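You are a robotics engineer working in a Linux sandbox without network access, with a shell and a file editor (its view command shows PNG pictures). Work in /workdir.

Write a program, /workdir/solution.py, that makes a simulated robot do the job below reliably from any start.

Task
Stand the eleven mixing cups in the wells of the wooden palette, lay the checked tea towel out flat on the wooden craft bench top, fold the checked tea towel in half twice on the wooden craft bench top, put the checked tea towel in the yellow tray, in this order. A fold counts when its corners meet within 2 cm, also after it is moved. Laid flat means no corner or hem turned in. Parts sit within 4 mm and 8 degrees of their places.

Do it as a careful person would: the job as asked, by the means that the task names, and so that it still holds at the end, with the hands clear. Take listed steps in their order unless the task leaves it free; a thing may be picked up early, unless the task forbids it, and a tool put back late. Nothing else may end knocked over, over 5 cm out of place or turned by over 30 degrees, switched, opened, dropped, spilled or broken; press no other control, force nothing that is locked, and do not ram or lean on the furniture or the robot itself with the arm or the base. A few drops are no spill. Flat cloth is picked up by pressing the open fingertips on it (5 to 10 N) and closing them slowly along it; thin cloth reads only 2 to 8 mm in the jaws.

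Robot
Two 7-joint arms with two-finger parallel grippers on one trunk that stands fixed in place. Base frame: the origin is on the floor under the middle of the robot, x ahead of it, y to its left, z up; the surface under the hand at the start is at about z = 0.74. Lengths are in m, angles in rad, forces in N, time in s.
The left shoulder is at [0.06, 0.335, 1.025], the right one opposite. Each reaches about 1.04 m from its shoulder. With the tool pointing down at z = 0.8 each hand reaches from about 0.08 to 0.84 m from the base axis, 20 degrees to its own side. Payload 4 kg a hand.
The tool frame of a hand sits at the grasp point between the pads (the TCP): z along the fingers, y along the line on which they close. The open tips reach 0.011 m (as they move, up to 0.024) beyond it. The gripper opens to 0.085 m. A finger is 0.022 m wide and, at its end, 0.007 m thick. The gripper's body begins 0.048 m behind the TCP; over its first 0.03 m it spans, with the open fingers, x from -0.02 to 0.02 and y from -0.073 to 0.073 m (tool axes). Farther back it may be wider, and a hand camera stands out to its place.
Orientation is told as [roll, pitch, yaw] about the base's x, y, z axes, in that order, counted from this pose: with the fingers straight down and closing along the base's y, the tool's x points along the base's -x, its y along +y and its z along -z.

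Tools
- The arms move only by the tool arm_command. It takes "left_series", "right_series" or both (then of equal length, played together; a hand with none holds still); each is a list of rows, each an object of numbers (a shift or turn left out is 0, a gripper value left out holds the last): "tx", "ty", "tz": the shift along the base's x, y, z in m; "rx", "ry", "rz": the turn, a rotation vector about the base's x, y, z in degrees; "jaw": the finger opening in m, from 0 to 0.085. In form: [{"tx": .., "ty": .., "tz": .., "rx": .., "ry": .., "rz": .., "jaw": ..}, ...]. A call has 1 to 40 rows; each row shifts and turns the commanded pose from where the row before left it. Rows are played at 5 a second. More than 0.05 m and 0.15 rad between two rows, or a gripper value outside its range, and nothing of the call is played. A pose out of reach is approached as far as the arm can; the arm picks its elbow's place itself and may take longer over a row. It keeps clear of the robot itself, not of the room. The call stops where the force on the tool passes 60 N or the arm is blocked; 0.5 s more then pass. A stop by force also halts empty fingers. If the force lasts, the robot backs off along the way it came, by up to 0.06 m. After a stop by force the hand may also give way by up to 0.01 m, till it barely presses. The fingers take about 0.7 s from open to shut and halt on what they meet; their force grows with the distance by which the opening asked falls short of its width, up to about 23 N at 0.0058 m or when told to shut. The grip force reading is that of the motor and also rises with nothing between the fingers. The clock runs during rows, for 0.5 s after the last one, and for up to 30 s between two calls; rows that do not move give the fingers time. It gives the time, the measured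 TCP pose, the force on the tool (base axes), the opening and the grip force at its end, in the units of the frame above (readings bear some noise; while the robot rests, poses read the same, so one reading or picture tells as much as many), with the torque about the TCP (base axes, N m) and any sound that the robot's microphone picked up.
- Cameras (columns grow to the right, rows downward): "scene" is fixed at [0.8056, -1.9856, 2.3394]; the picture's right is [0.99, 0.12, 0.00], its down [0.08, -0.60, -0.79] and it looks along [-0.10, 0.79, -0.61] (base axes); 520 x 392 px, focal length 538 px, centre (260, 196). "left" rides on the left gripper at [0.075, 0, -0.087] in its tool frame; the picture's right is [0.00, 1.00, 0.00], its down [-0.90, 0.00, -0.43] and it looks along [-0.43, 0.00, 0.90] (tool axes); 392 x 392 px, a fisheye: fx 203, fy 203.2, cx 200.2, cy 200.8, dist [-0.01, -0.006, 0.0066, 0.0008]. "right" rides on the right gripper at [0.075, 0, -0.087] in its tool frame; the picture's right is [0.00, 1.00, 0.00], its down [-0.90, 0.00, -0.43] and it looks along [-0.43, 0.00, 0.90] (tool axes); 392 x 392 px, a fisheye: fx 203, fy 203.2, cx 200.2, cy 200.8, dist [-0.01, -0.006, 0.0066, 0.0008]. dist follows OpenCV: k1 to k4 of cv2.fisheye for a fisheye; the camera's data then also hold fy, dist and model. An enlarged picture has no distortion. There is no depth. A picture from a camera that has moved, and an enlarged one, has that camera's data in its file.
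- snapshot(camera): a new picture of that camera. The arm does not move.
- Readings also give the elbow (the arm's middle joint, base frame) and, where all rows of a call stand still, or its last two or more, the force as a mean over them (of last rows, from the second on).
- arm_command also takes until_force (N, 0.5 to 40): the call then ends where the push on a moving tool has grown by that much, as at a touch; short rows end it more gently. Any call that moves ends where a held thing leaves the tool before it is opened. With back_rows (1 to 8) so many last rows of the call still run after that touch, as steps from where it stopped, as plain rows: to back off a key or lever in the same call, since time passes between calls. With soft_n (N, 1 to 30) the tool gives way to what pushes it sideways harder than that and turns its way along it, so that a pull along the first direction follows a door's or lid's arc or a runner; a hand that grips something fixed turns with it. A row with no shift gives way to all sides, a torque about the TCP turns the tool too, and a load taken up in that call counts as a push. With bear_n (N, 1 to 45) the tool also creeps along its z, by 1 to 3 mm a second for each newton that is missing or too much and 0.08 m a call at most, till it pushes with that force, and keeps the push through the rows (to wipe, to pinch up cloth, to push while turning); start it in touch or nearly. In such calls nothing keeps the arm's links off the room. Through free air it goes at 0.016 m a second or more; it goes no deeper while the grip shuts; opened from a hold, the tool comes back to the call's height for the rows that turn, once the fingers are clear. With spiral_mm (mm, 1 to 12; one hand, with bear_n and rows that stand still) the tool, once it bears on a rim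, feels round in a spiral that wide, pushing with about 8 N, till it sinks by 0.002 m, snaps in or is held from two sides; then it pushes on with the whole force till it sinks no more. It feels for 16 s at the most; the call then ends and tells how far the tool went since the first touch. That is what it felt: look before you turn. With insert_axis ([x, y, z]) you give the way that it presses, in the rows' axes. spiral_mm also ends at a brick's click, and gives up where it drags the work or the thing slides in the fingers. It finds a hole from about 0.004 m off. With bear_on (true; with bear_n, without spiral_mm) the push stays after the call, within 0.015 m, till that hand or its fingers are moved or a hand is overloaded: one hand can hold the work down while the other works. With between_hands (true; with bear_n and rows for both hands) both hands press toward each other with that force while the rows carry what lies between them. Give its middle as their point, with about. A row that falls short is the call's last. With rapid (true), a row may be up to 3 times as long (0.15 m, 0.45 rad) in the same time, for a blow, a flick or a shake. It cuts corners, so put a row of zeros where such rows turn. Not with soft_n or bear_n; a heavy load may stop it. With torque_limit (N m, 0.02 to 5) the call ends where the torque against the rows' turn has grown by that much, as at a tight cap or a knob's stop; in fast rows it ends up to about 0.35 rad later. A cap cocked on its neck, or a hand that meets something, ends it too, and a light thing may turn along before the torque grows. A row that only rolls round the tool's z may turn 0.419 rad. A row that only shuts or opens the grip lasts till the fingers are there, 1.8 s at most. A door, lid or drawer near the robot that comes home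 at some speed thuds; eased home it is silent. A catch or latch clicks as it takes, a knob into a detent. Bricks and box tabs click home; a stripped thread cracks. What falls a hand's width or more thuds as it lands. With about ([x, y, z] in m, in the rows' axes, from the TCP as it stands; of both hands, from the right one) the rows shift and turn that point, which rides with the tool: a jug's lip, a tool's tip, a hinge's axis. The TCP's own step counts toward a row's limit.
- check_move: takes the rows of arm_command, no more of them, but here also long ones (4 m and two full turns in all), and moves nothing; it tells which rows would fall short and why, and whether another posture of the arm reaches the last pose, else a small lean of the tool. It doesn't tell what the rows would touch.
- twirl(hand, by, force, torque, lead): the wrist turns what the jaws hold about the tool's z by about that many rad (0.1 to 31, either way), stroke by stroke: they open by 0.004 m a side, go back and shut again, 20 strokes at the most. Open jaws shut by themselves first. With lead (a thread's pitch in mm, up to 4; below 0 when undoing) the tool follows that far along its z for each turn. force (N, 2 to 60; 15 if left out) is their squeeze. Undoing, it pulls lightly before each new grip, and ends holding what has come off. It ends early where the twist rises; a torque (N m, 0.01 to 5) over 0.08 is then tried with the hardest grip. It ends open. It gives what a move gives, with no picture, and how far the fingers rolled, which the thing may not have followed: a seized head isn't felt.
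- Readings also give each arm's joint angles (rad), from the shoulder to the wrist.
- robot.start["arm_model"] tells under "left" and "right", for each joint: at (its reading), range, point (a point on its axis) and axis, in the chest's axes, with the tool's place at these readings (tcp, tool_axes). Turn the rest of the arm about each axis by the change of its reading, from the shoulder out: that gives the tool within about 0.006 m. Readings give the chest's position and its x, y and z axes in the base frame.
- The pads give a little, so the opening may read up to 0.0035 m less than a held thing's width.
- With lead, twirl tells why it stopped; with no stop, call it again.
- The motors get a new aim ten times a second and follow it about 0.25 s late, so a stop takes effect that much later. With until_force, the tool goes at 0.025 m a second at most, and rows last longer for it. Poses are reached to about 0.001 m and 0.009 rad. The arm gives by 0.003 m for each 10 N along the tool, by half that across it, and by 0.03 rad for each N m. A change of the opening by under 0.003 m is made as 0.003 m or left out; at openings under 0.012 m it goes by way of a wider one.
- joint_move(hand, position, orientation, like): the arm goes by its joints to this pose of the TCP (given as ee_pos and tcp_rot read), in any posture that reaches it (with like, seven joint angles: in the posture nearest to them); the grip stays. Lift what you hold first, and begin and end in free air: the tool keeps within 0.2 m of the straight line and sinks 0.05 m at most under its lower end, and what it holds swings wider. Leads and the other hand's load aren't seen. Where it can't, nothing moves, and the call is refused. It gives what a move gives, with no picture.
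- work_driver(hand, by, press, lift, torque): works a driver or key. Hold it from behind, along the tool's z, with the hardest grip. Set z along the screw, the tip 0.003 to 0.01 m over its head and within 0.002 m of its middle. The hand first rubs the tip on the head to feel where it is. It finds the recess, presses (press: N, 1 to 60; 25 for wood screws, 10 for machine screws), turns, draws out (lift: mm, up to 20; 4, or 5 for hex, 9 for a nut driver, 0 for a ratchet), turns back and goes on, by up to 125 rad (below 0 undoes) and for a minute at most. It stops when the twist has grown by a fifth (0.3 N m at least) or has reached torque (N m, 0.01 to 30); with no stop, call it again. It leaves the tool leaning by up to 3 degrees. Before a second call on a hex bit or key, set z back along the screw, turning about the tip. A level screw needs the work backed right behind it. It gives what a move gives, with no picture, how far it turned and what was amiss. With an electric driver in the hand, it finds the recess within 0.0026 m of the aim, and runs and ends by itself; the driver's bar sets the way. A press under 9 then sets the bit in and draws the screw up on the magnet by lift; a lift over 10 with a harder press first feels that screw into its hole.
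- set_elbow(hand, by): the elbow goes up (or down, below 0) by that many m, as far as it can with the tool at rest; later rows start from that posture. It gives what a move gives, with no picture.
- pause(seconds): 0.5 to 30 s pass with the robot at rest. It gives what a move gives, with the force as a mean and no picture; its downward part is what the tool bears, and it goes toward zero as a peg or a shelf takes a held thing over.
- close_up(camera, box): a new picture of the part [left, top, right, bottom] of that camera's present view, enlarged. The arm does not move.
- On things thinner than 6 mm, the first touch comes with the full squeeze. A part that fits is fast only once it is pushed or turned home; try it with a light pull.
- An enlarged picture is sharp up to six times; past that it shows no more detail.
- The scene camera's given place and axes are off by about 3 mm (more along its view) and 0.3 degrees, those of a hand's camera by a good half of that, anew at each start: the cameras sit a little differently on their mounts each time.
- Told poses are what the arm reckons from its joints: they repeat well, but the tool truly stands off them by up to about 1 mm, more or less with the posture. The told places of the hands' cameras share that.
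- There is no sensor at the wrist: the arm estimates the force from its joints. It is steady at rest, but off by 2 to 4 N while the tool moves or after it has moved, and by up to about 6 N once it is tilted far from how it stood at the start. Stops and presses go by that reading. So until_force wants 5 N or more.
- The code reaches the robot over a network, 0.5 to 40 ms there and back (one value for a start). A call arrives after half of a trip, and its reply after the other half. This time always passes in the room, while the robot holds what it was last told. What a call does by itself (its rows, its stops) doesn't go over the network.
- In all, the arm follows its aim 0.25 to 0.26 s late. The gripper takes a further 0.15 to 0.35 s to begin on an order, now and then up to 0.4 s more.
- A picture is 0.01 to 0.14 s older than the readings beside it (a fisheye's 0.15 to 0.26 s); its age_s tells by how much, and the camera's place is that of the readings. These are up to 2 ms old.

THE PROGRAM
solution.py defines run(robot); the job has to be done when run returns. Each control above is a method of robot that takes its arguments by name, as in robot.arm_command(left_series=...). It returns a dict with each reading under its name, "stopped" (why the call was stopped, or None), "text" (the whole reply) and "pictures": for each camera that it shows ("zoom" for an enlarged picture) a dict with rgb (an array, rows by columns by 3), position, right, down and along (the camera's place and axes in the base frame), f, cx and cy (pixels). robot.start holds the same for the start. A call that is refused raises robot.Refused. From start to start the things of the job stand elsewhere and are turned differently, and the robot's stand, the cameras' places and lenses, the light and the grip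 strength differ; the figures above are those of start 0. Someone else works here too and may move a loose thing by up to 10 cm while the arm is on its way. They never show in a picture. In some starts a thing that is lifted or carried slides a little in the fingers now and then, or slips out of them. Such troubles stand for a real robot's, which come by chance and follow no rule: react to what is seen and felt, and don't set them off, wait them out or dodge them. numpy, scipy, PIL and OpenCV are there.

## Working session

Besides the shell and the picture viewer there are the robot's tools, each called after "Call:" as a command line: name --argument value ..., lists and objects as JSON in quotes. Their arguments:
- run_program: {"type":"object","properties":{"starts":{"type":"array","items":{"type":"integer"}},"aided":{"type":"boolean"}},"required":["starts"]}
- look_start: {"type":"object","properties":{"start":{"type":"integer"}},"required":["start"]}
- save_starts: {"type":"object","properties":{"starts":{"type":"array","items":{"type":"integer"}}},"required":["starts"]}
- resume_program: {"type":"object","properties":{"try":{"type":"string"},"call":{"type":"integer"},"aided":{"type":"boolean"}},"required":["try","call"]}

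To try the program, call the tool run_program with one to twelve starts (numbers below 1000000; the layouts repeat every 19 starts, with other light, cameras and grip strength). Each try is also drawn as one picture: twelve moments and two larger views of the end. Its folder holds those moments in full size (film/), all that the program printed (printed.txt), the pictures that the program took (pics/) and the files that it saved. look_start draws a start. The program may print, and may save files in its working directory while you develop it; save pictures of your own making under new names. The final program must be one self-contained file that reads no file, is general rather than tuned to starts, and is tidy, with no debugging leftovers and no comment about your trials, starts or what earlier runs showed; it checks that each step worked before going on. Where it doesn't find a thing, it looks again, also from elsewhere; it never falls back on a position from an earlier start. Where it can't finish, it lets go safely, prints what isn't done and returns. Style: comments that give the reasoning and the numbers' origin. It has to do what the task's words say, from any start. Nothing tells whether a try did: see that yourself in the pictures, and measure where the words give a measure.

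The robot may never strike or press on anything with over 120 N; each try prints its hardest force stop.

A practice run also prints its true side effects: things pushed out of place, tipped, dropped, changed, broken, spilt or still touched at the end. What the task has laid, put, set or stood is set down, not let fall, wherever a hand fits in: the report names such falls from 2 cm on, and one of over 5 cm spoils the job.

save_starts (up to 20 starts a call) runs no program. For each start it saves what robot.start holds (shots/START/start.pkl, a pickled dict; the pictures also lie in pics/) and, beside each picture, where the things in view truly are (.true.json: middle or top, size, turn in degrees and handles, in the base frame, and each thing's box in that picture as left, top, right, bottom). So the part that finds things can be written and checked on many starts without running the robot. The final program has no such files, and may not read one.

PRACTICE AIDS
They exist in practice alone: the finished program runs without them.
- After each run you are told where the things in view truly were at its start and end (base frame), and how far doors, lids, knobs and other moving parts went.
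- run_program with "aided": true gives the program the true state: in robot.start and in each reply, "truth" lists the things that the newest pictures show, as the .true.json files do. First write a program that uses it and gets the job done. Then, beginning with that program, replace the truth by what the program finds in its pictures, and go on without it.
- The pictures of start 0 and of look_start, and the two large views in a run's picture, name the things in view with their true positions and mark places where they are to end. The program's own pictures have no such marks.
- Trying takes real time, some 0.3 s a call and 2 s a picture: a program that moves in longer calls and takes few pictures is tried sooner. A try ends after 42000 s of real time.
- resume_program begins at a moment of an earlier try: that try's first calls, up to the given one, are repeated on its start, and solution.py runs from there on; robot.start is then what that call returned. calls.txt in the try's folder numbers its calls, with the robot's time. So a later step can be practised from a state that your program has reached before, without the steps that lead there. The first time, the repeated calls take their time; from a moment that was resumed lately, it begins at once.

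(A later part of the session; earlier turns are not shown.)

```bash
cd /workdir && cat src/p7*
```

```text
# ----------------------------------------------------------------------------------------
# Handling the towel
# ----------------------------------------------------------------------------------------

PINCH_FORCE = 9       # the upper end of the 5 to 10 N that flat cloth wants
PLEAT_OPENING = 0.04  # a narrower pinch raises too little cloth, a wider one bunches it
CORNER_INSET = 0.017  # half a finger's width, and 6 mm to spare
LEAST_SPAN = 0.21     # at 0.185 m the two cameras touch
HEM_FLAP = 0.049      # from the hem to the inner finger; the outer one is just on the cloth


@dataclass
class Lane:
    """The free strip of bench between the board and the tray."""
    edge_x: float
    right_y: float
    tray: Rectangle

    @property
    def left_y(self):
        return self.tray.corners[:, 1].min()

    @property
    def middle(self):
        return np.array([self.place(TOWEL_LENGTH)[0], (self.right_y + self.left_y) / 2])

    def place(self, depth):
        """Where the flat towel's centre belongs if it measures `depth` along x: clear of the
        bench's edge and the robot, within reach of upright hands, and next to the board."""
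        spare = (TOWEL_LENGTH - depth) / 4
        return np.array([max(self.edge_x + 0.025, 0.36) + spare + depth / 2,
                         self.right_y + 0.04 + TOWEL_LENGTH / 2])

    def has_room(self, point):
        """Whether a finger can come down here, on the bench or in the tray."""
        in_lane = self.right_y + 0.01 < point[1] < self.left_y + 0.1 and point[0] > self.edge_x + 0.008
        from_tray = self.tray.outside(point)
        return from_tray < -0.018 or (in_lane and from_tray > 0.015)


@dataclass
class Grip:
    """Where a hand pinches up a pleat."""
    hand: str
    point: np.ndarray
    along: np.ndarray   # the pleat's direction; the cloth hangs straight if it faces the other hand
    inward: np.ndarray  # from the hem into the cloth; zero where there is no hem to go by
    opening: float
    flap: float = 0.0   # the cloth between the hem and the inner finger
    heading: float = None  # if the hand is to keep it; else it turns to face the other hand
    lean: int = 0       # towards the heading, as far as the reach allows
    step: float = 0.0   # how much higher the inner finger stands than the outer one
    travel: tuple = (0.0, 0.0)  # how far it is to slide, for which it needs reach too

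    @classmethod
    def on_hem(cls, hand, hem_point, along, cloth_point, opening, flap):
        """One finger behind the other as seen from the hem."""
        inward = np.sign(cross(along, cloth_point - hem_point)) * direction(bearing(along) + 90)
        return cls(hand, hem_point + (flap - opening / 2) * inward, along, inward, opening, flap)

    @classmethod
    def on_tip(cls, hand, corner):
        """Crosswise, where the tip is wide enough for both fingers. This crumples it, but
        takes hold of any number of layers."""
        return cls(hand, corner.point + 0.04 * corner.inward, corner.inward, np.zeros(2), 0.055)

    @classmethod
    def on_corner(cls, hand, corner):
        if not corner.real:
            return cls.on_tip(hand, corner)
        along, across = corner.hems
        return cls.on_hem(hand, corner.point + CORNER_INSET * along, along, corner.point + across,
                          PLEAT_OPENING, HEM_FLAP)

    def fingers(self):
        """Where the two open tips come down."""
        out = (self.opening + FINGER_THICKNESS) / 2 * direction(bearing(self.along) + 90)
        return self.point + [out, -out]

    def headings(self):
        """The heading for pinching, and the one that turns the pleat to the other hand. The
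        camera goes on the inner side unless the wrist's range of 175 degrees forbids it."""
        if self.heading is not None:
            return self.heading, self.heading
        for flip in (0, 180):
            facing = (flip - 90) * SIDE[self.hand]
            heading = wrap(bearing(self.along) + flip, facing)
            if abs(heading - azimuth(self.hand, self.point)) < 155:
                break
        return heading, facing

    def pose(self, height):
        """With the open tips this high over the bench. Both tips must press alike, so the hand
        may lean only about the line on which they close."""
        heading = self.headings()[0]
        slope = np.degrees(self.step / (self.opening + FINGER_THICKNESS)) * self.inward
        for lean in sorted(range(-30, 35, 5), key=lambda lean: abs(lean - self.lean)):
            z = BENCH_Z + height + self.step / 2 + FINGER_WIDTH / 2 * abs(direction(lean)[1])
            swing = lean * direction(heading) + slope
            pose = tool_pose(at_height(self.point, z), heading, np.linalg.norm(swing), bearing(swing),
                             (0, 0, tip_length(self.opening)))
            if in_reach(self.hand, pose) and in_reach(self.hand, shifted(pose, *self.travel)):
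                return pose
        raise Trouble(f"the {self.hand} hand cannot pinch at {np.round(self.point, 2)}")


class ClothHands:
    """What the hands can do with the towel."""

    def __init__(self, eyes, lane):
        self.eyes, self.arms, self.lane = eyes, eyes.arms, lane
        self.held = {}
        self.track = lane.middle[1]  # the y between the hands while they hold the towel spread

    def rest(self, hand):
        self.arms.move({hand: resting_pose(hand, -90 * SIDE[hand])}, rapid=True)

    def look(self, spot=None, height=0.43, z=CLOTH_Z):
        """A sharp top view of the whole towel, which is searched for if it is not at the spot.
        The right camera is the calibrated one, but only the left one gets over the tray."""
        lane = self.lane
        search = [lane.middle, lane.tray.centre, lane.middle - [0, 0.3], lane.middle + [0.2, 0]]
        spot = search.pop(0) if spot is None else spot
        for centred in (False, True):
            view = None
            while view is None:
                hand = "left" if spot[1] > lane.left_y - 0.05 else "right"
                hand = OTHER[hand] if hand in self.held else hand
                poses = {hand: viewing_pose(hand, spot, height, -90 * SIDE[hand])}
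                if not self.held:
                    poses[OTHER[hand]] = resting_pose(OTHER[hand], 90 * SIDE[hand])
                self.arms.move(poses, jaw=JAW_MAX, rapid=True)
                pictures = [self.eyes.snapshot(hand)]
                try:
                    view = TowelView(pictures, (lane.edge_x - 0.02, spot[1] - 0.4),
                                     (1.0, spot[1] + 0.4), lane.edge_x)
                except Trouble:
                    if self.held or not search:
                        raise
                    spot = search.pop(0)
            low, high = view.edge.min(axis=0) - 0.025, view.edge.max(axis=0) + 0.025
            if self.held or centred or not view.cut_off.any():
                break
            spot = (low + high + view.edge[view.cut_off].mean(axis=0)) / 3
        pictures += self.eyes.tiles(hand, low, high, z)
        view = TowelView(pictures, low, high, lane.edge_x, z)
        dev_towel(view, pictures, lane)  # DEV
        return view

    def can_pinch(self, grips):
        try:
            paths = {grip.hand: [grip.pose(0.09), grip.pose(0.0)] for grip in grips}
        except Trouble:
            return False
        if len(grips) == 2 and clearance({hand: path[-1] for hand, path in paths.items()}) < 0.015:
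            return False
        fingers = np.vstack([grip.fingers() for grip in grips])
        return all(map(self.lane.has_room, fingers)) and self.arms.can_move(paths)

    def approach(self, grips):
        self.arms.move({grip.hand: grip.pose(0.09) for grip in grips}, rapid=True,
                       jaw={grip.hand: grip.opening for grip in grips})
        self.arms.move({grip.hand: [grip.pose(0.025), grip.pose(0.012), grip.pose(0.005)]
                        for grip in grips})

    def slide(self, grips, *shifts):
        """Press the open tips on the cloth and slide it: it clings to them better than to the
        bench. Each of the shifts holds one vector for each grip, counted from its start."""
        self.approach(grips)
        hands = [grip.hand for grip in grips]
        self.arms.set_jaws(hands, *[grips[0].opening] * 3, bear_n=6)
        self.arms.move({hand: [shifted(self.arms.aim[hand], *shift) for shift in path]
                        for hand, *path in zip(hands, *shifts)}, step=0.015, bear_n=6)
        log('slid', [self.arms.force(h) for h in hands])  # DEV
        self.arms.shift(hands, z=0.08)

    def pinch(self, grips):
        """Press the open tips on the cloth and shut them slowly. The hand moves inward as
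        they shut, so that the inner finger stands still and pins the towel where it lies."""
        arms = self.arms
        self.approach(grips)
        steps = round(max(grip.opening for grip in grips) / 0.005)
        series = {}
        for grip in grips:
            x, y = map(float, grip.inward * grip.opening / 2 / steps)
            # A row without any shift would wait a second for the fingers.
            closing = [{"jaw": width, "tx": x, "ty": y, "tz": -0.0001}
                       for width in np.linspace(grip.opening, 0, steps + 1)[1:].tolist()]
            series[f"{grip.hand}_series"] = [{"jaw": grip.opening}] * 6 + closing + [{"jaw": 0}] * 3
        arms.call("arm_command", **series, bear_n=PINCH_FORCE)
        for grip in grips:
            arms.resync(grip.hand)
            self.held[grip.hand] = grip
        log('pinched', [(g.hand, g.point, arms.opening(g.hand), arms.force(g.hand), arms.aim[g.hand][2]) for g in grips])  # DEV
        self.check_hold(0.0013)
        arms.shift([grip.hand for grip in grips], z=0.02, step=0.011)
        log('  lifted', [arms.opening(g.hand) for g in grips])  # DEV
        self.check_hold(0.0013)

    def check_hold(self, least=0.0005):
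        """A full pleat keeps the jaws 1.5 mm or more apart; empty, they read 0."""
        for hand in self.held:
            if self.arms.opening(hand) < least:
                raise Slipped(f"the {hand} hand holds no cloth")

    def let_go(self, hands):
        hands = list(hands)
        self.arms.set_jaws(hands, 0.055)
        for hand in hands:
            self.held.pop(hand, None)
        self.arms.shift(hands, z=0.08, step=0.025)

    def holding_pose(self, hand, xy, height):
        grip, point = self.held[hand], at_height(xy, BENCH_Z + height)
        if grip.lean:
            return tool_pose(point, grip.headings()[1], grip.lean, offset=SHUT_TIP)
        return reaching_pose(hand, point, grip.headings()[1], SHUT_TIP)

    def side_by_side(self, span, *stations):
        """Paths of both hands, a span apart, through stations given as (x, height)."""
        return {hand: [self.holding_pose(hand, (x, self.track + SIDE[hand] * span / 2), height)
                       for x, height in stations] for hand in HANDS}

    def carry(self, *stations):
        """Take the middle between the holding hands through stations given as (point, height)."""
        tips = {hand: self.tip(hand)[:2] for hand in self.held}
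        middle = np.mean(list(tips.values()), axis=0)
        self.arms.move({hand: [self.holding_pose(hand, point + tip - middle, height)
                               for point, height in stations] for hand, tip in tips.items()}, step=0.02)
        log('  tips', [self.tip(h) for h in self.held], [self.arms.opening(h) for h in self.held]); log_towel('carried')  # DEV
        self.check_hold()

    def lay_layers(self, start, end, hanging, floor=0.0):
        """Lay down layers that hang this low, while the hands go from `start` to `end`. The way
        sets out shallow, so that the hems are brushed backwards as they touch and do not buckle."""
        way = unit(end - start)
        self.carry((start, floor + hanging + 0.035), (start + 0.02 * way, floor + hanging + 0.006),
                   (start + 0.08 * way, floor + hanging - 0.025),
                   (end - 0.02 * way, floor + 0.028), (end, floor + 0.013))
        self.let_go(self.held)

    def tip(self, hand):
        pose = self.arms.pose(hand)
        return pose[:3] + tool_axes(pose) @ SHUT_TIP

    def span(self):
        return np.linalg.norm(self.tip("left") - self.tip("right"))

    def trail(self, hand):
        """Let the towel hang from one hand, so that a corner is lowest, and draw it across the
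        lane on a shallow slope: friction rolls that corner out flat. Returns the way drawn."""
        side, y = SIDE[hand], self.lane.middle[1]
        start = np.array([0.74, y - 0.13 * side])
        end = np.array([max(self.lane.edge_x + 0.03, 0.33), y + 0.22 * side])
        clear = TOWEL_DIAGONAL + 0.03
        self.arms.move({hand: [self.holding_pose(hand, self.lane.middle, 0.3),
                               self.holding_pose(hand, start, clear)]})
        log_towel('hang')  # DEV
        self.arms.move({hand: [self.holding_pose(hand, start, clear - 0.06),
                               self.holding_pose(hand, (start + end) / 2, 0.31),
                               self.holding_pose(hand, end, 0.18)]}, step=0.035)
        self.check_hold()
        return start, end

    def hang(self, way, span):
        """Lift the towel clear with both hands, at the place from which it will be laid. The
        hands swing into line about their middle, so that they keep their distance."""
        middle = self.lane.middle[0]
        top = (middle - 0.24 if way > 0 else middle + 0.27, TOWEL_LENGTH)
        paths = self.side_by_side(span, (middle, 0.25), top)
        halfway = {hand: (self.arms.aim[hand] + paths[hand][0]) / 2 for hand in HANDS}
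        apart = (halfway["left"] - halfway["right"])[:3]
        for hand in HANDS:
            paths[hand].insert(0, shifted(halfway[hand], *SIDE[hand] * (span * unit(apart) - apart) / 2))
        self.arms.move(paths)
        self.check_hold()

    def stretch(self, way):
        """Hang the towel and draw it taut; returns a span at which it is just slack again."""
        self.hang(way, max(self.span() - 0.015, LEAST_SPAN))
        more = (TOWEL_DIAGONAL - self.span()) / 2
        self.arms.move({hand: self.holding_pose(hand, self.tip(hand)[:2] + [0, SIDE[hand] * more], TOWEL_LENGTH)
                        for hand in HANDS}, step=0.005, until_force=6)
        log('  stretched', self.span(), self.arms.force('left'), self.arms.force('right')); log_towel()  # DEV
        self.check_hold()
        return max(self.span() - 0.012, LEAST_SPAN)

    def lay(self, way, span, depth, end):
        """Lay down the towel, which hangs `depth` low, while the hands move to x = `end`: away
        from the robot (way 1) or towards it (way -1)."""
        start = self.tip("left")[0]
        var = dev_choice('lay')  # DEV
        last = [(end - way * 0.03, 0.025), (end, 0.009)] if var == 0 else [(end + way * 0.02, 0.028), (end + way * 0.01, 0.012), (end - way * 0.008, 0.004)]
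        self.arms.move(self.side_by_side(span, (start, depth - 0.02), *last), step=0.03)
        log_towel('laid')  # DEV
        self.check_hold()
        if var == 3:
            rows = [{"tz": -0.0001}] * 4 + [{"jaw": w, "tx": way * 0.004} for w in (0.012, 0.02, 0.028, 0.036, 0.044, 0.052)] + [{"tx": way * 0.004}] * 2
            self.arms.call("arm_command", left_series=rows, right_series=rows, bear_n=5)
            for hand in HANDS: self.arms.resync(hand)
        self.let_go(HANDS)
```

```bash
cd /workdir && cat src/p8* src/p9* dev/hooks.py dev/y3.py
```

```text
# ----------------------------------------------------------------------------------------
# Spreading and folding
# ----------------------------------------------------------------------------------------

SMOOTHING = 0.07  # rolls out a hem that is tucked under by half of that
FOLD_DRAG = 0.06  # how much further the hands go than the hanging halves are long
# Laid from an upright hand, the layers fan out like the pages of a bent book, and the upper
# half ends 8 mm longer than the lower one. A fold line half that far off centre evens it out.
FAN = 0.004
PACKET_SIZE = (TOWEL_LENGTH / 2, TOWEL_WIDTH / 2)


def lies_flat(view, slack=0.01):
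    """Whether all of the towel shows, each corner has its pattern and each hem its full length."""
    if view.share < 0.97:
        return False
    points = np.array([corner.point for corner in view.outer_corners])
    sides = np.sort(np.linalg.norm(np.roll(points, -1, axis=0) - points, axis=1))
    short = np.max(np.repeat([TOWEL_WIDTH, TOWEL_LENGTH], 2) - sides)
    log('sides', view.share, sides, [round(corner.misfit, 2) for corner in view.outer_corners])  # DEV
    return short < slack and max(corner.misfit for corner in view.outer_corners) < 25 * slack


def first_in_reach(hands, options):
    """The first set of grips that the hands can take."""
    return next(filter(hands.can_pinch, options), None)


def hem_grips(hem):
    """The ways to take a hem's ends with the arms uncrossed. For a hem that runs away from the
    robot, the arm on its side of the lane has the most room at the near end."""
    chord, middle = hem.ends[0].point - hem.ends[1].point, hem.ends[0].point + hem.ends[1].point
    order = 1 if chord[1] - 0.3 * np.sign(middle[1]) * chord[0] > 0 else -1
    for left, right in (hem.ends[::order], hem.ends[::-order]):
        grips = [Grip.on_corner("left", left), Grip.on_corner("right", right)]
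        apart = grips[0].point - grips[1].point
        if apart[1] > -0.3 * hem.length and np.linalg.norm(apart) > LEAST_SPAN - 0.005:
            yield grips


def lay_by_hem(hands, hem, grips):
    """Hung by one hem, the towel falls open, and it is then drawn on to the side on which it
    lay. All of it comes to lie flat but for the hem in the hands."""
    left, right = grips
    way = 1 if cross(left.point - right.point, left.inward + right.inward) > 0 else -1
    span = max(np.linalg.norm(left.point - right.point) - 0.004, LEAST_SPAN)
    # Where the hands hold only a part of the hem, the rest needs room beyond its second end.
    rest_side = np.sign((hem.ends[1].point - hem.ends[0].point) @ (left.point - right.point))
    hands.track = hands.lane.place(TOWEL_WIDTH)[1] - rest_side * hem.flat * (TOWEL_LENGTH - hem.length) / 3
    log('== by hem', round(span,3), way, [(g.opening, g.flap) for g in grips])  # DEV
    hands.pinch(grips)
    if left.flap and right.flap:
        hands.hang(way, span)
    else:  # a crumpled end may hide any length of hem
        span = hands.stretch(way)
    depth = TOWEL_WIDTH if span > TOWEL_WIDTH - 0.02 else TOWEL_LENGTH
    beyond = depth / 2 + SMOOTHING - max(left.flap, right.flap)
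    hands.lay(way, span, depth, hands.lane.place(depth)[0] + way * beyond)


def smooth(hands, view, flat):
    """Slide a nearly flat towel by the hem that lies best, so that the opposite one trails and
    rolls out; unlike a pinch, this leaves no crease. Returns whether it could be done."""
    if view.share < 0.62:
        return False
    for hem in view.hems:
        if not hem.flat or abs(hem.ends[0].hems[0][1]) < 0.9:
            continue
        breadth, depth = (TOWEL_LENGTH, TOWEL_WIDTH)[::1 if hem.length > 6.2 * CHECK else -1]
        along, across = hem.ends[0].hems
        square = np.array([[0, np.sign(along[1])], [np.sign(across[0]), 0]])
        goal = hands.lane.place(depth) - np.array([breadth, depth]) / 2 @ square
        if hem.length < breadth - 0.01:  # it must be laid again, which is easiest where it is
            goal[1] = hem.ends[0].point[1]
        pull = (hem.ends[0].point - goal) @ square[1]
        if flat and pull < 0:
            continue
        if not flat:
            goal -= max(SMOOTHING - 0.01 - pull, 0) * square[1]
        along = unit(hem.ends[1].point - hem.ends[0].point)
        turn = np.transpose([along, unit(across - across @ along * along)]) @ square
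        grips = first_in_reach(hands, (
            [replace(grip, travel=goal + (grip.point - hem.ends[0].point) @ turn - grip.point)
             for grip in grips] for grips in hem_grips(hem)))
        if grips and goal[0] > hands.lane.edge_x:
            log('== smooth', round(hem.length/CHECK,1), goal - hem.ends[0].point)  # DEV
            shifts = np.array([grip.travel for grip in grips])
            hands.slide(grips, shifts / 2 - 0.025 * square[0], shifts)
            return True
    return False


def take_tip(hands, options):
    grips = first_in_reach(hands, ([Grip.on_tip(hand, tip)] for hand, tip in options))
    if not grips:
        raise Trouble("no tip of the towel is within reach")
    if not hands.held:
        hands.rest(OTHER[grips[0].hand])
    hands.pinch(grips)


def take_heap(hands, view, skip):
    """By the tip that most likely is a corner, or after a failure by the next best."""
    def jut(corner):
        return np.linalg.norm(corner.point - view.centre) - 0.15 * corner.misfit

    log('== unravel')  # DEV
    options = [(hand, corner) for corner in sorted(view.corners, key=jut, reverse=True)
               for hand in (HANDS if corner.point[1] > view.centre[1] else HANDS[::-1])]
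    take_tip(hands, options[2 * skip:] + options)


def unravel(hands):
    """Make the towel in one hand show a hem. Its lowest point is a corner, and stretched
    between the hand and that corner it drops two more corners, with their hems."""
    (first,) = hands.held
    start, end = hands.trail(first)
    trailing = hands.look(start + 0.35 * (end - start), 0.33).corners
    trailing.sort(key=lambda corner: corner.point @ unit(end - start) - 0.05 * corner.real)
    take_tip(hands, [(OTHER[first], corner) for corner in trailing[:2]])
    hands.track = hands.lane.middle[1]
    hands.lay(1, hands.stretch(1), TOWEL_WIDTH, hands.lane.middle[0] + 0.13)


def recover(hands, keep):
    """After a failed step, free the hands; with `keep`, one that has a good hold keeps it."""
    for hand in sorted(hands.held, key=hands.arms.opening):
        if hands.arms.opening(hand) < 0.0013 or len(hands.held) == 2:
            hands.let_go([hand])
    for hand in list(hands.held):
        hanging = hands.tip(hand)[2] > BENCH_Z + 0.05
        if hanging:
            hands.rest(OTHER[hand])
        if hanging and not keep:  # stretched out, it offers a corner at its trailing end
            middle = hands.lane.middle
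            hands.arms.move({hand: [hands.holding_pose(hand, middle - [0.15, 0], 0.4),
                                    hands.holding_pose(hand, middle + [0.18, 0], 0.03)]})
        if not (hanging and keep):
            hands.let_go([hand])


def spread(hands):
    """Get the towel flat and into its place, and return the view of it."""
    misses = slides = 0
    for attempt in range(45):
        try:
            recover(hands, keep=misses == 1)
            if not hands.held:
                view = hands.look()
                # The very tip of a corner may keep a crease that no laying takes out.
                flat = lies_flat(view, 0.01 if attempt < 16 else 0.018)
                if flat:
                    depth = sum(view.box.size) - view.box.leftward[1]
                    if np.linalg.norm(view.centre - hands.lane.place(depth)) < 0.03 or slides > 2:
                        return view
                else: dev_budget()  # DEV
                slides += 1
                if (flat or slides <= 1 + (view.share > 0.97)) and smooth(hands, view, flat):
                    continue
                slides = 0
                for hem in view.hems[misses % 3:]:
                    grips = first_in_reach(hands, hem_grips(hem))
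                    if grips:
                        lay_by_hem(hands, hem, grips)
                        break
                else:
                    take_heap(hands, view, misses % 3)
            if hands.held:
                misses += 1
                unravel(hands)
            misses = 0
        except Trouble as trouble:
            report(trouble)
            misses += 1
    raise Trouble("the towel does not lie flat")


def fold(hands, grips, half, way, advance):
    """Lift the towel by its centre line, so that its halves hang against each other, and lay
    them down together, with the fold `advance` further along the way. No hem is touched, and
    the pinched pleat becomes the fold."""
    hands.pinch(grips)
    line = np.mean([grip.point for grip in grips], axis=0)
    hanging = half - 0.4 * grips[0].opening
    end = line + advance * way
    start = end - (hanging + FOLD_DRAG) * way
    hands.carry((line, hanging + 0.035), (start, hanging + 0.035))
    scene_shot(hands.arms, at_height(start, BENCH_Z + half / 2), 0.18); hand_shot(hands.arms, grips[0].hand, 'held', (70, 60, 330, 320))  # DEV
    hands.lay_layers(start, end, hanging)
    return end - half / 2 * way


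def check_fold(view, size):
    """Folded evenly, the towel fills a rectangle of this size. Layers that miss each other by
    2 cm make it 1 cm larger if they lie in line, and widen the box round it if they lie askew."""
    spread_out = np.sqrt(12 * np.linalg.eigvalsh(np.cov(view.xy[view.cloth].T)))  # a rectangle's sides
    body, box = spread_out - sorted(size), np.sort(view.box.size) - sorted(size)
    dev_gap(view, body, box)  # DEV
    if np.abs(body).max() > 0.016 or box.max() > 0.028:
        raise Trouble("the corners of a fold do not meet")


def fold_once(hands, view):
    """With both hands, about the centre line that runs from left to right."""
    near_right, far_right, far_left, near_left = view.outer_corners
    left, right = view.hem_middle(near_left, far_left), view.hem_middle(near_right, far_right)
    along = unit(left - right)
    way = direction(bearing(along) - 90)
    breadth, depth = (TOWEL_LENGTH, TOWEL_WIDTH)[::1 if np.linalg.norm(left - right) > 7 * CHECK else -1]
    log('== fold 1', breadth)  # DEV
    grips = [Grip(hand, middle + 0.05 * facing - FAN * way, facing, np.zeros(2), PLEAT_OPENING,
                  heading=bearing(facing))
             for hand, middle, facing in (("left", left, -along), ("right", right, along))]
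    view = hands.look(fold(hands, grips, depth / 2, way, 0.05), z=CLOTH_Z + LAYER)
    check_fold(view, (breadth, depth / 2))
    return view


def fold_again(hands, view):
    """With one hand, since the strip is too narrow for two. A wide pinch with the corners of
    the fingertips, that is with the hand leaning, takes hold of both layers."""
    near_right, _, _, near_left = view.outer_corners
    way, length = view.box.leftward
    across = direction(bearing(way) - 90)
    half, width = np.array([TOWEL_LENGTH, TOWEL_WIDTH])[::1 if length > 7 * CHECK else -1] / 2
    middle = view.hem_middle(near_right, near_left) + width / 2 * across - 1.4 * FAN * way
    log('== fold 2', middle - view.box.centre)  # DEV
    grip = Grip("right", middle, across, np.zeros(2), dev_choice('w2'), heading=bearing(across), lean=25)
    view = hands.look(fold(hands, [grip], half, way, 0.06), 0.35, CLOTH_Z + 3 * LAYER)
    check_fold(view, PACKET_SIZE)
    return view


def put_in_tray(hands, view):
    """Hang the folded towel by its last fold, so that its layers hang alike, and lay it in the
    tray with its open end trailing. The outer finger comes down on the bench beside the fold
    and scoops up all four layers, where a pinch from above would take only the top one."""
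    lane, (along, extent) = hands.lane, view.box.leftward
    side = view.box.size.index(extent)
    log('== carry')  # DEV
    grip = Grip.on_hem("left", view.box.centre + along * extent / 2, direction(bearing(along) - 90),
                       view.centre, *dev_choice('size3'))
    grip.heading, grip.step = bearing(along) - 90, 4 * LAYER
    grip.lean = dev_choice('lean3')  # DEV
    hands.rest("right")
    hands.pinch([grip])
    hanging, floor = PACKET_SIZE[side] - 0.35 * grip.flap, TRAY_FLOOR_Z - BENCH_Z
    hands.carry((hands.tip("left")[:2] - hanging / 2 * along, hanging + 0.045))
    for _ in range(3):
        tray = lane.tray
        grip.heading = wrap(bearing(tray.axes[side]) - 90, period=180)
        way = direction(grip.heading + 90)
        start = tray.centre - (TRAY_SIZE[side] / 2 + 0.005) * way
        hands.carry((start, hanging + 0.045))
        lane.tray = follow_tray(hands.eyes, tray)
        if lane.tray is tray:
            break
    scene_shot(hands.arms, hands.tip('left') - [0, 0, 0.08], 0.18); hand_shot(hands.arms, 'left', 'held', (70, 60, 330, 320))  # DEV
    hands.lay_layers(start, tray.centre + (PACKET_SIZE[side] / 2 - 0.018) * way, hanging, floor)


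def check_in_tray(hands):
    tray = hands.lane.tray
    view = hands.look(tray.centre, 0.35, TRAY_FLOOR_Z + 4 * LAYER)
    log('in tray by', tray.outside(view.edge).max())  # DEV
    check_fold(view, PACKET_SIZE)
    if tray.outside(view.edge).max() > 0:
        raise Trouble("the towel hangs out of the tray")
# ----------------------------------------------------------------------------------------
# The job
# ----------------------------------------------------------------------------------------

LANE_WIDTH = TOWEL_LENGTH + 0.12  # at first there may be as little as 0.26 m


class TowelJob:
    """The tray is slid aside to make room for the flat towel, and put back afterwards."""

    def __init__(self, eyes, board, edge_x):
        self.eyes = eyes
        eyes.arms.move({"right": resting_pose("right", 90)}, rapid=True)
        tray, _ = find_tray(eyes)
        self.lane = Lane(edge_x, board.corners[:, 1].max(), tray)
        self.hands = ClothHands(eyes, self.lane)
        self.tray_home = tray.centre
        self.tray_aside = tray.centre + [0, max(self.lane.right_y + LANE_WIDTH - self.lane.left_y, 0)]

    def move_tray(self, goal):
        recover(self.hands, keep=False)
        self.hands.rest("right")
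        tray, _ = find_tray(self.eyes, self.lane.tray.centre)
        self.lane.tray = slide_tray(self.eyes, tray, goal)

    def do(self, done):
        """A fold that is amiss cannot be mended: the towel is then spread afresh."""
        hands = self.hands
        for _ in range(6):
            try:
                done.difference_update(STEPS[1:])
                self.move_tray(self.tray_aside)
                view = spread(hands)
                log('FLAT')  # DEV
                done.add(STEPS[1])
                view = fold_again(hands, fold_once(hands, view))
                done.add(STEPS[2])
                put_in_tray(hands, view)
                check_in_tray(hands)
                self.move_tray(self.tray_home)
                check_in_tray(hands)
                done.add(STEPS[3])
                return
            except Trouble as trouble:
                report(trouble)
        done.discard(STEPS[2])
        self.move_tray(self.tray_home)


STEPS = ("stand the cups in the wells", "lay the towel out flat", "fold the towel twice",
         "put the towel in the tray")


def run(robot):
    eyes = Eyes(Arms(robot))
    done = set()
    try:
        for hand in reversed(HANDS):
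            eyes.arms.go_home(hand)
            eyes.balance(hand)
        eyes.arms.move({"left": resting_pose("left")}, rapid=True)
        cups = CupJob(eyes)
        cups.do()
        dev_cups_result(eyes, cups)  # DEV
        done.add(STEPS[0])
        towel = TowelJob(eyes, cups.board, cups.edge_x)
        DEV['towel'] = towel  # DEV
        towel.do(done)
        towel.hands.rest("left")
        done.discard(STEPS[0])
        cups.do()  # the swinging towel may have brushed one
        dev_cups_result(eyes, cups)  # DEV
        done.add(STEPS[0])
    except Trouble as trouble:
        print(f"Stopping, because {trouble}.")
        log('STOP', trouble)  # DEV
    for step in STEPS:
        print(f"{'Done' if step in done else 'NOT done'}: {step}.")
# ---- dev hooks ----
import time as _time, pickle as _pickle
_T0=_time.time(); _LOG=open('log.txt','a',buffering=1); DEV=dict(t=0,calls=0,truth=[],n=0)
np.set_printoptions(precision=4,suppress=True,linewidth=200,legacy='1.25')
def log(*a):
    print(f"[{DEV['calls']} {DEV['t']:.0f}s {_time.time()-_T0:.0f}r]",*[round(x,4) if isinstance(x,float) else x for x in a],file=_LOG)
def dev_call(c,args,r):
    DEV['calls']+=1; DEV['t']=r.get('t',DEV['t'])
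    if r.get('truth'): DEV['truth']=r['truth']
    x=[f'{k}: {v}' for k,v in r.items() if 'out of reach' in k or 'fall short' in k or 'sound' in k or 'hear' in k]
    if r['stopped'] or x: log('  !!',c,(r['stopped'] or '')[:110],*[s[:200] for s in x])
def true_thing(name):
    return next((t for t in DEV['truth'] if name in t['name']),None)
def log_towel(tag=''):
    t=true_thing('tea towel')
    if t: log('  TRUE',tag,t['own_corners'],t['lies_open'],t['top_z'])
def dump(tag,**data):
    DEV['n']+=1; _pickle.dump(dict(data,truth=DEV['truth']),open(f"d{DEV['n']:03d}_{tag}.pkl",'wb'))
def show(tag,view,lines=(),texts=()):
    DEV['n']+=1; im=view.rgb[...,::-1].copy()
    px=lambda p: np.round((np.asarray(p)[...,:2]-view.low)[...,::-1]/view.cell).astype(np.int32)
    for pts,col in lines: cv2.polylines(im,[px(pts)],False,col,1,cv2.LINE_AA)
    for p,s in texts:
        for col,th in(((0,0,0),3),((255,255,255),1)): cv2.putText(im,s,tuple(int(v) for v in np.minimum(px(p)+4,[im.shape[1]-8*len(s),im.shape[0]-3])),0,0.45,col,th)
    cv2.imwrite(f"v{DEV['n']:03d}_{tag}_{DEV['calls']}.jpg",im)
def scene_shot(arms,p,r=0.3):
    if 'sc' not in DEV: DEV['sc']=arms.robot.start['pictures'].get('scene') or arms.call('snapshot',camera='scene')['pictures']['scene']
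    c=DEV['sc']; u,v=project(c,p); w=c['f']*r/camera_coordinates(c,p)[2]
    rep=arms.call('close_up',camera='scene',box=[float(x) for x in(max(0,u-w*1.3),max(0,v-w),min(520,u+w*1.3),min(392,v+w))])
    DEV['n']+=1; cv2.imwrite(f"v{DEV['n']:03d}_scene_{DEV['calls']}.jpg",rep['pictures']['zoom']['rgb'][...,::-1])
def hand_shot(arms,h,tag,box=(110,130,290,310)):
    rep=arms.call('close_up',camera=h,box=list(box))
    DEV['n']+=1; cv2.imwrite(f"v{DEV['n']:03d}_{tag}_{DEV['calls']}.jpg",rep['pictures']['zoom']['rgb'][...,::-1])
def dev_towel(view,pictures,lane,tag='towel'):
    dump(tag,pictures=pictures,low=view.low,high=view.xy[-1,-1],edge_x=lane.edge_x); DEV['n']-=1
    C=view.corners; t=true_thing('tea towel')
    L=[([k.point+0.02*k.hems[0],k.point,k.point+0.02*k.hems[1]],(0,160,0) if k.real else (0,255,255)) for k in C]
    L+=[([e.point+0.006*e.hems[1] for e in h.ends],(255,128,0)) for h in view.hems]
    if t: L+=[([np.array(q[:2])+0.004*direction(a) for a in range(0,361,45)],(255,0,0)) for q in t['own_corners']]
    show(tag,view,L,[(k.point,f'{k.stripes.count(1)}:{k.misfit:.2f}') for k in C if k.misfit<0.45])
    log('look',[(k.point.round(3).tolist(),k.stripes.count(1),round(k.misfit,2)) for k in C if k.misfit<0.45],'hems',list({(id(h.ends[0])):round(h.length/CHECK,1) for h in view.hems[::-1]}.values())); log_towel()
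import os as _os
START=int(__import__('re').findall(r'start(\d+)',_os.getcwd())[0]) if 'start' in _os.getcwd() else -1
RNG=np.random.default_rng(abs(START))
class OutOfTime(Exception): pass
def dev_budget():
    if _time.time()-_T0>DEV.get('budget',1e9): raise OutOfTime()
def true_cups(): return [t for t in DEV['truth'] if 'mixing' in t['name']]
def dev_true_cup(cup):
    T=sorted(true_cups(),key=lambda t:np.linalg.norm(t['centre']-cup.centre))
    if T: log('  ERR',((cup.centre-T[0]['centre'])*1000).round(1),round(cup.tilt),T[0]['tilt'])
def dev_gap(view,body,box):
    t=true_thing('tea towel'); g=None
    if t:
        C=np.array(t['own_corners']); D=np.linalg.norm(C[:,None]-C,axis=-1)*1000; g=np.sort(D[np.triu_indices(4,1)]).round()[[0,1] if view.share>0.4 else [0,2,5]]
    log('RESULT',g,'share',round(view.share,3),'body',(body*1000).round(),'box',(box*1000).round())
def dev_cups_result(eyes,cups):
    if not DEV['truth']: return log('CUPS done')
    eyes.snapshot('right'); tp=true_thing('palette')
    W=well_centres(Rectangle(np.array(tp['centre'][:2]),tp['yaw'],PALETTE_SIZE) if tp else cups.palette); T=true_cups()
    log('CUPS',len(T),bool(tp),max(np.linalg.norm(t['centre'][:2]-W,axis=1).min() for t in T),sorted({t['centre'][2] for t in T}),max(t['tilt'] for t in T))

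OPT=dict(w2=[0.07,0.07,0.06],size3=[(0.055,0.048),(0.045,0.037)],lean3=[0,20],lay=[0,2,3])
def dev_choice(k):
    o=OPT[k]; n=DEV[k]=DEV.get(k,-1)+1; i=START//19+n
    v=o[dict(w2=i,size3=i//2,lean3=i,lay=RNG.integers(3))[k]%len(o)]; log('  VARIANT',k,v); return v
_run=run
def run(robot):
    import traceback
    DEV['budget']=BUDGET
    try:
        _run(robot); log('JOB END')
        while _time.time()-_T0<BUDGET-1200: DEV['towel'].do(set())
    except OutOfTime: log('END budget')
    except Exception: log('CRASH',traceback.format_exc()); raise
BUDGET=4200
```

```bash
cd /workdir
cat dev/brief.py dev/creases.py dev/z2.py dev/ed.py; python3 dev/brief.py 016 | cut -c1-900
```

```text
import sys,re,glob
for d in sorted(glob.glob(f'/workdir/runs/{sys.argv[1]}_*'),key=lambda d:int(re.findall(r'start(\d+)',d)[0])):
    out=[]
    for l in open(d+'/log.txt'):
        m=re.match(r'\[(\d+) (\d+)s (\d+)r\] +(.*)',l)
        if not m: continue
        c,t,r,x=m.groups()
        if x.startswith('=='): out.append(f"|{c} "+re.sub(r' Rectangle.*','',x[3:]))
        elif x.startswith('pinched'): out.append('p'+'/'.join(f'{float(w)*1000:.1f}' for w in re.findall(r'\]\), ([\d.e-]+), array',x)))
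        elif x.startswith('stretched'): out.append('s'+x.split()[1][:5])
        elif x.startswith('TROUBLE'): out.append(f'!!{c} '+re.sub(r'stopped in |; the commanded.*|the | hand','',x[8:])[:int(sys.argv[2]) if sys.argv[2:] else 60])
        elif x.startswith(('FLAT','END','DONE','RESULT')): out.append(x[:90])
    print(d.split('start')[1],' '.join(out),f'[{t}s {r}r]')
# which true corners were pinched how near, and the best misfit they showed late in the spreading
import re,sys,glob,numpy as np
from numpy import array
for d in sorted(sum((glob.glob(f'/workdir/runs/{r}_start*') for r in sys.argv[1:]),[])):
    C=None; P=[[] for _ in range(4)]; M=[[] for _ in range(4)]; mode=''; look=None
    for l in open(d+'/log.txt'):
        b=l.split('] ',1)[-1].strip()
        if b.startswith('FLAT') or b.startswith('== fold'): break
        if b.startswith('== '): mode=b
        if b.startswith('look '): look=eval(b[5:b.index(' hems')])
        if b.startswith('TRUE'):
            C=array(eval(b[b.index('[['):b.index(']]')+2])); sh=float(b.split(']]')[1].split()[0])
            if look is not None and sh>0.95:
                for k in range(4):
                    m=min([x[2] for x in look if np.linalg.norm(C[k,:2]-x[0])<0.03],default=0.5); M[k].append((m,C[k,2]))
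            look=None
        if b.startswith('pinched') and C is not None:
            for i,g in enumerate(eval(b[8:])):
                D=np.linalg.norm(C[:,:2]-g[1],axis=1)+(C[:,2]>0.79)
                kind='u' if 'unravel' in mode else ('h' if '[' in mode and eval(mode[mode.index('['):])[i][1] else 't')
                for k in np.flatnonzero(D<0.075): P[k].append(f'{kind}{D[k]*1000:.0f}')
    print(d.split('/')[-1][:3],d.split('start')[-1].ljust(4),' | '.join((('%.2f z%2d '%(M[k][-1][0],round((M[k][-1][1]-0.741)*1000)) if M[k] else '  -      ')+' '.join(P[k][:5])).ljust(28) for k in range(4)))

_dc=dev_call
def dev_call(c,args,r):
    _dc(c,args,r)
    if c in('arm_command','joint_move','set_elbow') and ('left_series' in args or args.get('hand')=='left'):
        log(c,len(args.get('left_series',[])),'rapid' in args,'right_series' in args,np.round(r['left_ee_pos'],2),np.round(r['left_elbow'],2),np.round(r['left_joint angles'],2))
def run(robot):
    eyes=Eyes(Arms(robot)); arms=eyes.arms
    for h in HANDS[::-1]: arms.go_home(h); eyes.balance(h)
    arms.move({"left": resting_pose("left")}, rapid=True)
    board,view=find_board(eyes)
    job=TowelJob(eyes,board,near_edge(view)); job.move_tray(job.tray_aside)
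    for k in range(3):
        for p,hd in(([0.42,0.3,1.03],-90),([0.55,0.1,0.9],-45),([0.5,0.3,1.08],0)):
            if arms.readings['left_elbow'][1]>0.44: arms.call('set_elbow',hand='left',by=0.1)
            arms.move({'left':tool_pose(p,hd)},rapid=k!=1)
def sub(f,*pairs):
    import glob
    f=glob.glob('/workdir/src/'+f+'*')[0] if not f.startswith('dev') else '/workdir/'+f; s=open(f).read()
    for a,b in zip(pairs[::2],pairs[1::2]):
        if isinstance(a,tuple):
            assert s.count(a[0])==1,(f,a[0],s.count(a[0])); i=s.index(a[0]); j=s.index(a[1],i+1) if a[1] else len(s); s=s[:i]+b+s[j:]
        else:
            assert s.count(a)==1,(f,a,s.count(a)); s=s.replace(a,b)
    open(f,'w').write(s)
311 !!135 a cup did not go into its well !!193 row 2 (right): held thing left tool |377 unravel p5.2 p5.2 s0.429 |410 by hem 0.329 -1 [(0.055, 0.0), (0.04, 0.049)] p3.2/2.4 s0.350 |427 smooth 8.0 [ 0.0943 -0.0166] |440 by hem 0.357 1 [(0.04, 0.049), (0.04, 0.049)] p2.4/4.8 |456 smooth 8.0 [-0.0624 -0.0047] FLAT |468 fold 1 0.3904 p2.0/2.0 RESULT [5. 7.] share 0.517 body [3. 6.] box [ 7. 13.] |485 fold 2 [-0.0028 -0.0035] p7.1 RESULT [ 2. 33. 41.] share 0.277 body [14.  0.] box [31. 18.] !!502 corners of a fold do not meet |513 unravel p6.9 !!528 no tip of towel is within reach |539 unravel p6.0 !!550 towel is not in sight !!555 row 9 (left): arm was blocked (upper arm on something outsid !!556 row 1 (left): arm was blocked (upper arm on something outsid !!557 row 2 (left): arm was blocked (upper arm on something outsid !!558 row 2 (left): arm was blocked (upper arm on something outsid !!
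331 !!102 hand holds no cup !!257 row 5 (left): arm was blocked (upper arm on something outsid !!258 row 1 (left): arm was blocked (upper arm on something outsid !!259 row 1 (left): arm was blocked (upper arm on something outsid !!260 row 1 (left): arm was blocked (upper arm on something outsid !!261 row 1 (left): arm was blocked (upper arm on something outsid |268 unravel !!271 row 2 (left): arm was blocked (upper arm on something outsid |278 unravel p7.6 p5.3 s0.372 |311 by hem 0.32 -1 [(0.055, 0.0), (0.04, 0.049)] p6.1/2.3 s0.334 |328 smooth 7.5 [0.155 0.   ] |342 smooth 7.5 [0.06 0.  ] |355 by hem 0.356 1 [(0.04, 0.049), (0.04, 0.049)] p2.3/5.7 |372 smooth 8.0 [-0.083   0.0002] |387 smooth 7.5 [0.06 0.  ] |400 by hem 0.356 -1 [(0.04, 0.049), (0.04, 0.049)] p4.9/2.7 |416 smooth 7.5 [0.0837 0.    ] |431 smooth 7.5 [0.06 0.  ] |444 smooth 8.0 [-0.058  -0.0077] |457 by hem 0.354 -1 [(0.0
346 |273 unravel p5.2 p9.6 s0.442 |306 by hem 0.347 -1 [(0.04, 0.049), (0.04, 0.049)] p4.7/3.1 |322 smooth 8.0 [ 0.0603 -0.0032] FLAT |334 fold 1 0.3904 p4.7/4.7 RESULT [8. 9.] share 0.517 body [3. 4.] box [ 7. 15.] |351 fold 2 [-0.0018 -0.006 ] p10.4 RESULT [ 15.  46. 103.] share 0.22 body [-29.  19.] box [-1. 46.] !!368 corners of a fold do not meet |379 unravel p6.8 p9.1 s0.428 |412 by hem 0.321 -1 [(0.055, 0.0), (0.04, 0.049)] p5.2/3.1 s0.352 |430 smooth 7.5 [0.1324 0.    ] END budget [616s 4214r]
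372 !!287 row 5 (left): arm was blocked (upper arm on something outsid !!288 row 1 (left): arm was blocked (upper arm on something outsid |295 unravel p10.7 p5.2 !!318 row 15 (left): held thing left tool |331 unravel p8.1 p8.1 s0.351 |364 by hem 0.314 -1 [(0.04, 0.049), (0.055, 0.0)] p2.2/5.2 s0.417 |382 by hem 0.334 1 [(0.04, 0.049), (0.055, 0.0)] p2.2/4.4 s0.342 |399 smooth 6.5 [-0.0803  0.    ] |412 by hem 0.25 1 [(0.04, 0.049), (0.04, 0.049)] p5.6/3.3 |428 smooth 5.0 [-0.0796  0.    ] END budget [592s 4239r]
392 |258 unravel p4.8 p3.6 s0.417 |292 by hem 0.328 -1 [(0.04, 0.049), (0.04, 0.049)] p4.4/3.2 |308 smooth 8.0 [0.0612 0.0026] FLAT |320 fold 1 0.3904 p4.8/4.4 RESULT [7. 9.] share 0.513 body [3. 3.] box [ 5. 10.] |337 fold 2 [-0.0012 -0.0045] p10.7 RESULT [ 3. 33. 45.] share 0.26 body [-1.  8.] box [ 5. 20.] |354 carry p8.0 RESULT [ 7. 46. 50.] share 0.262 body [-1.  9.] box [10. 25.] RESULT [ 6. 46. 49.] share 0.263 body [-1. 10.] box [10. 25.] [537s 3259r]
412 |247 unravel p3.2 p3.8 s0.418 |281 by hem 0.333 -1 [(0.055, 0.0), (0.04, 0.049)] p12.2/2.6 s0.361 |299 smooth 6.0 [0.1518 0.0418] |312 by hem 0.325 -1 [(0.055, 0.0), (0.04, 0.049)] p3.8/2.9 s0.337 |329 smooth 8.0 [ 0.0969 -0.021 ] |342 smooth 8.0 [ 0.06   -0.0006] |355 smooth 8.0 [-0.0612 -0.0029] FLAT |367 fold 1 0.3904 p3.2/4.5 RESULT [ 5. 17.] share 0.517 body [3. 3.] box [11. 16.] |384 fold 2 [-0.0046 -0.0057] p3.8 RESULT [ 2. 16. 54.] share 0.266 body [5. 5.] box [14. 14.] |401 carry p9.3 RESULT [ 7. 43. 57.] share 0.272 body [10.  1.] box [28. 16.] RESULT [ 7. 43. 57.] share 0.274 body [10.  2.] box [27. 17.] [590s 4041r]
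432 |285 unravel p4.1 p2.4 s0.419 |319 by hem 0.328 -1 [(0.055, 0.0), (0.04, 0.049)] p3.6/2.4 s0.351 |336 smooth 7.5 [0.0959 0.    ] |349 smooth 8.0 [-0.06   -0.0175] |362 smooth 7.5 [0.0581 0.    ] |375 by hem 0.356 -1 [(0.04, 0.049), (0.04, 0.049)] p2.4/2.4 |391 smooth 7.5 [0.06 0.  ] |404 by hem 0.334 1 [(0.04, 0.049), (0.04, 0.049)] p4.3/1.9 |420 smooth 8.0 [-0.0816  0.001 ] |433 smooth 8.0 [-0.06    0.0001] |446 by hem 0.358 -1 [(0.04, 0.049), (0.04, 0.049)] p2.9/2.4 |463 smooth 7.5 [0.0849 0.    ] |476 smooth 8.0 [-0.06   -0.0074] |489 by hem 0.357 -1 [(0.04, 0.049), (0.04, 0.049)] p2.4/2.4 |505 smooth 7.5 [0.0602 0.    ] |518 by hem 0.335 1 [(0.04, 0.049), (0.04, 0.049)] p2.4/3.1 |535 smooth 8.0 [-0.0831  0.0013] FLAT |547 fold 1 0.3904 p4.3/4.1 RESULT [ 9. 27.] share 0.521 body [3. 7.] box [ 4. 15.] |564 fold 2 [-0.0019 -0.0047] p6.0 RESULT [13. 26. 31.] share 0.243 body [ 1. -7.
452 !!291 row 5 (left): arm was blocked (upper arm on something outsid !!292 row 1 (left): arm was blocked (upper arm on something outsid |299 unravel p2.4 !!308 row 2 (left): arm was blocked |319 unravel !!322 row 2 (left): arm was blocked |329 unravel p6.3 p4.8 s0.307 !!355 row 7 (left): arm was blocked (upper arm on something outsid !!356 row 1 (left): arm was blocked (upper arm on something outsid !!357 row 2 (left): arm was blocked (upper arm on something outsid !!358 row 1 (left): arm was blocked (upper arm on something outsid !!359 row 1 (left): arm was blocked (upper arm on something outsid !!360 row 1 (left): arm was blocked (upper arm on something outsid !!361 row 2 (left): arm was blocked (upper arm on something outsid !!362 row 2 (left): arm was blocked (upper arm on something outsid !!363 row 1 (left): arm was blocked (upper arm on something outsid !!364 row 1 (left): arm wa
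472 !!114 a finger met something on its way down to a cup |284 unravel p1.9 p2.4 s0.437 |317 by hem 0.268 -1 [(0.04, 0.049), (0.055, 0.0)] p2.4/8.3 s0.284 |334 smooth 7.0 [0.0785 0.    ] |348 by hem 0.257 -1 [(0.04, 0.049), (0.04, 0.049)] p2.4/2.4 !!357 row 9 (left): arm was blocked (upper arm on something outsid !!358 row 2 (left): arm was blocked (upper arm on something outsid !!359 row 2 (left): arm was blocked (upper arm on something outsid !!360 row 1 (left): arm was blocked (upper arm on something outsid !!361 row 1 (left): arm was blocked (upper arm on something outsid !!362 row 1 (left): arm was blocked (upper arm on something outsid !!363 row 1 (left): arm was blocked (upper arm on something outsid !!364 row 1 (left): arm was blocked (upper arm on something outsid |372 smooth 6.0 [ 0.0855 -0.0397] FLAT |384 fold 1 0.2928 p1.9/4.8 RESULT [ 3. 32.] share 0.515 body [4. 2.] box [7.
492 |278 unravel p6.6 p8.6 s0.353 |312 by hem 0.33 -1 [(0.055, 0.0), (0.04, 0.049)] p2.7/2.3 s0.352 |329 smooth 8.0 [ 0.1354 -0.037 ] FLAT |341 fold 1 0.3904 p4.3/5.9 RESULT [ 7. 11.] share 0.507 body [0. 4.] box [ 4. 13.] |358 fold 2 [-0.0004 -0.0095] p2.7 RESULT [10. 26. 34.] share 0.264 body [-1. 11.] box [ 4. 17.] |375 carry p8.6 RESULT [ 3. 47. 64.] share 0.252 body [-6.  8.] box [ 9. 21.] RESULT [ 4. 48. 65.] share 0.253 body [-6.  8.] box [12. 20.] [553s 3580r]
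512 |261 unravel p6.4 p2.4 s0.430 |293 unravel p2.4 p5.6 s0.421 |326 by hem 0.301 -1 [(0.04, 0.049), (0.04, 0.049)] p2.4/2.4 |343 smooth 8.0 [ 0.1072 -0.0155] FLAT |355 fold 1 0.3904 p5.6/4.4 RESULT [ 8. 14.] share 0.507 body [1. 3.] box [ 6. 14.] |372 fold 2 [-0.0015 -0.0032] p5.2 RESULT [ 8. 19. 51.] share 0.254 body [2. 1.] box [ 7. 20.] |389 carry p2.0 RESULT [ 54. 168. 209.] share 0.319 body [11. 45.] box [81. 41.] !!410 corners of a fold do not meet |424 unravel p3.2 p5.2 s0.397 END budget [661s 4817r]
513 !!49 a finger met something on its way down to a cup |326 unravel p3.6 p2.3 s0.447 |360 by hem 0.329 -1 [(0.055, 0.0), (0.04, 0.049)] p2.3/2.3 s0.351 |377 smooth 8.0 [ 0.1032 -0.0104] |390 by hem 0.353 1 [(0.04, 0.049), (0.04, 0.049)] p2.3/5.2 |406 smooth 8.0 [-0.0824  0.0007] FLAT |418 fold 1 0.3904 p5.2/2.0 RESULT [ 8. 11.] share 0.514 body [2. 5.] box [ 4. 16.] |435 fold 2 [-0.0017 -0.0052] p5.9 RESULT [ 8. 10. 19.] share 0.26 body [1. 7.] box [ 3. 11.] |452 carry p12.4 RESULT [ 22. 114. 206.] share 0.265 body [-11.  36.] box [20. 72.] !!473 corners of a fold do not meet |487 unravel p7.6 p6.5 s0.341 END budget [706s 4642r]
```

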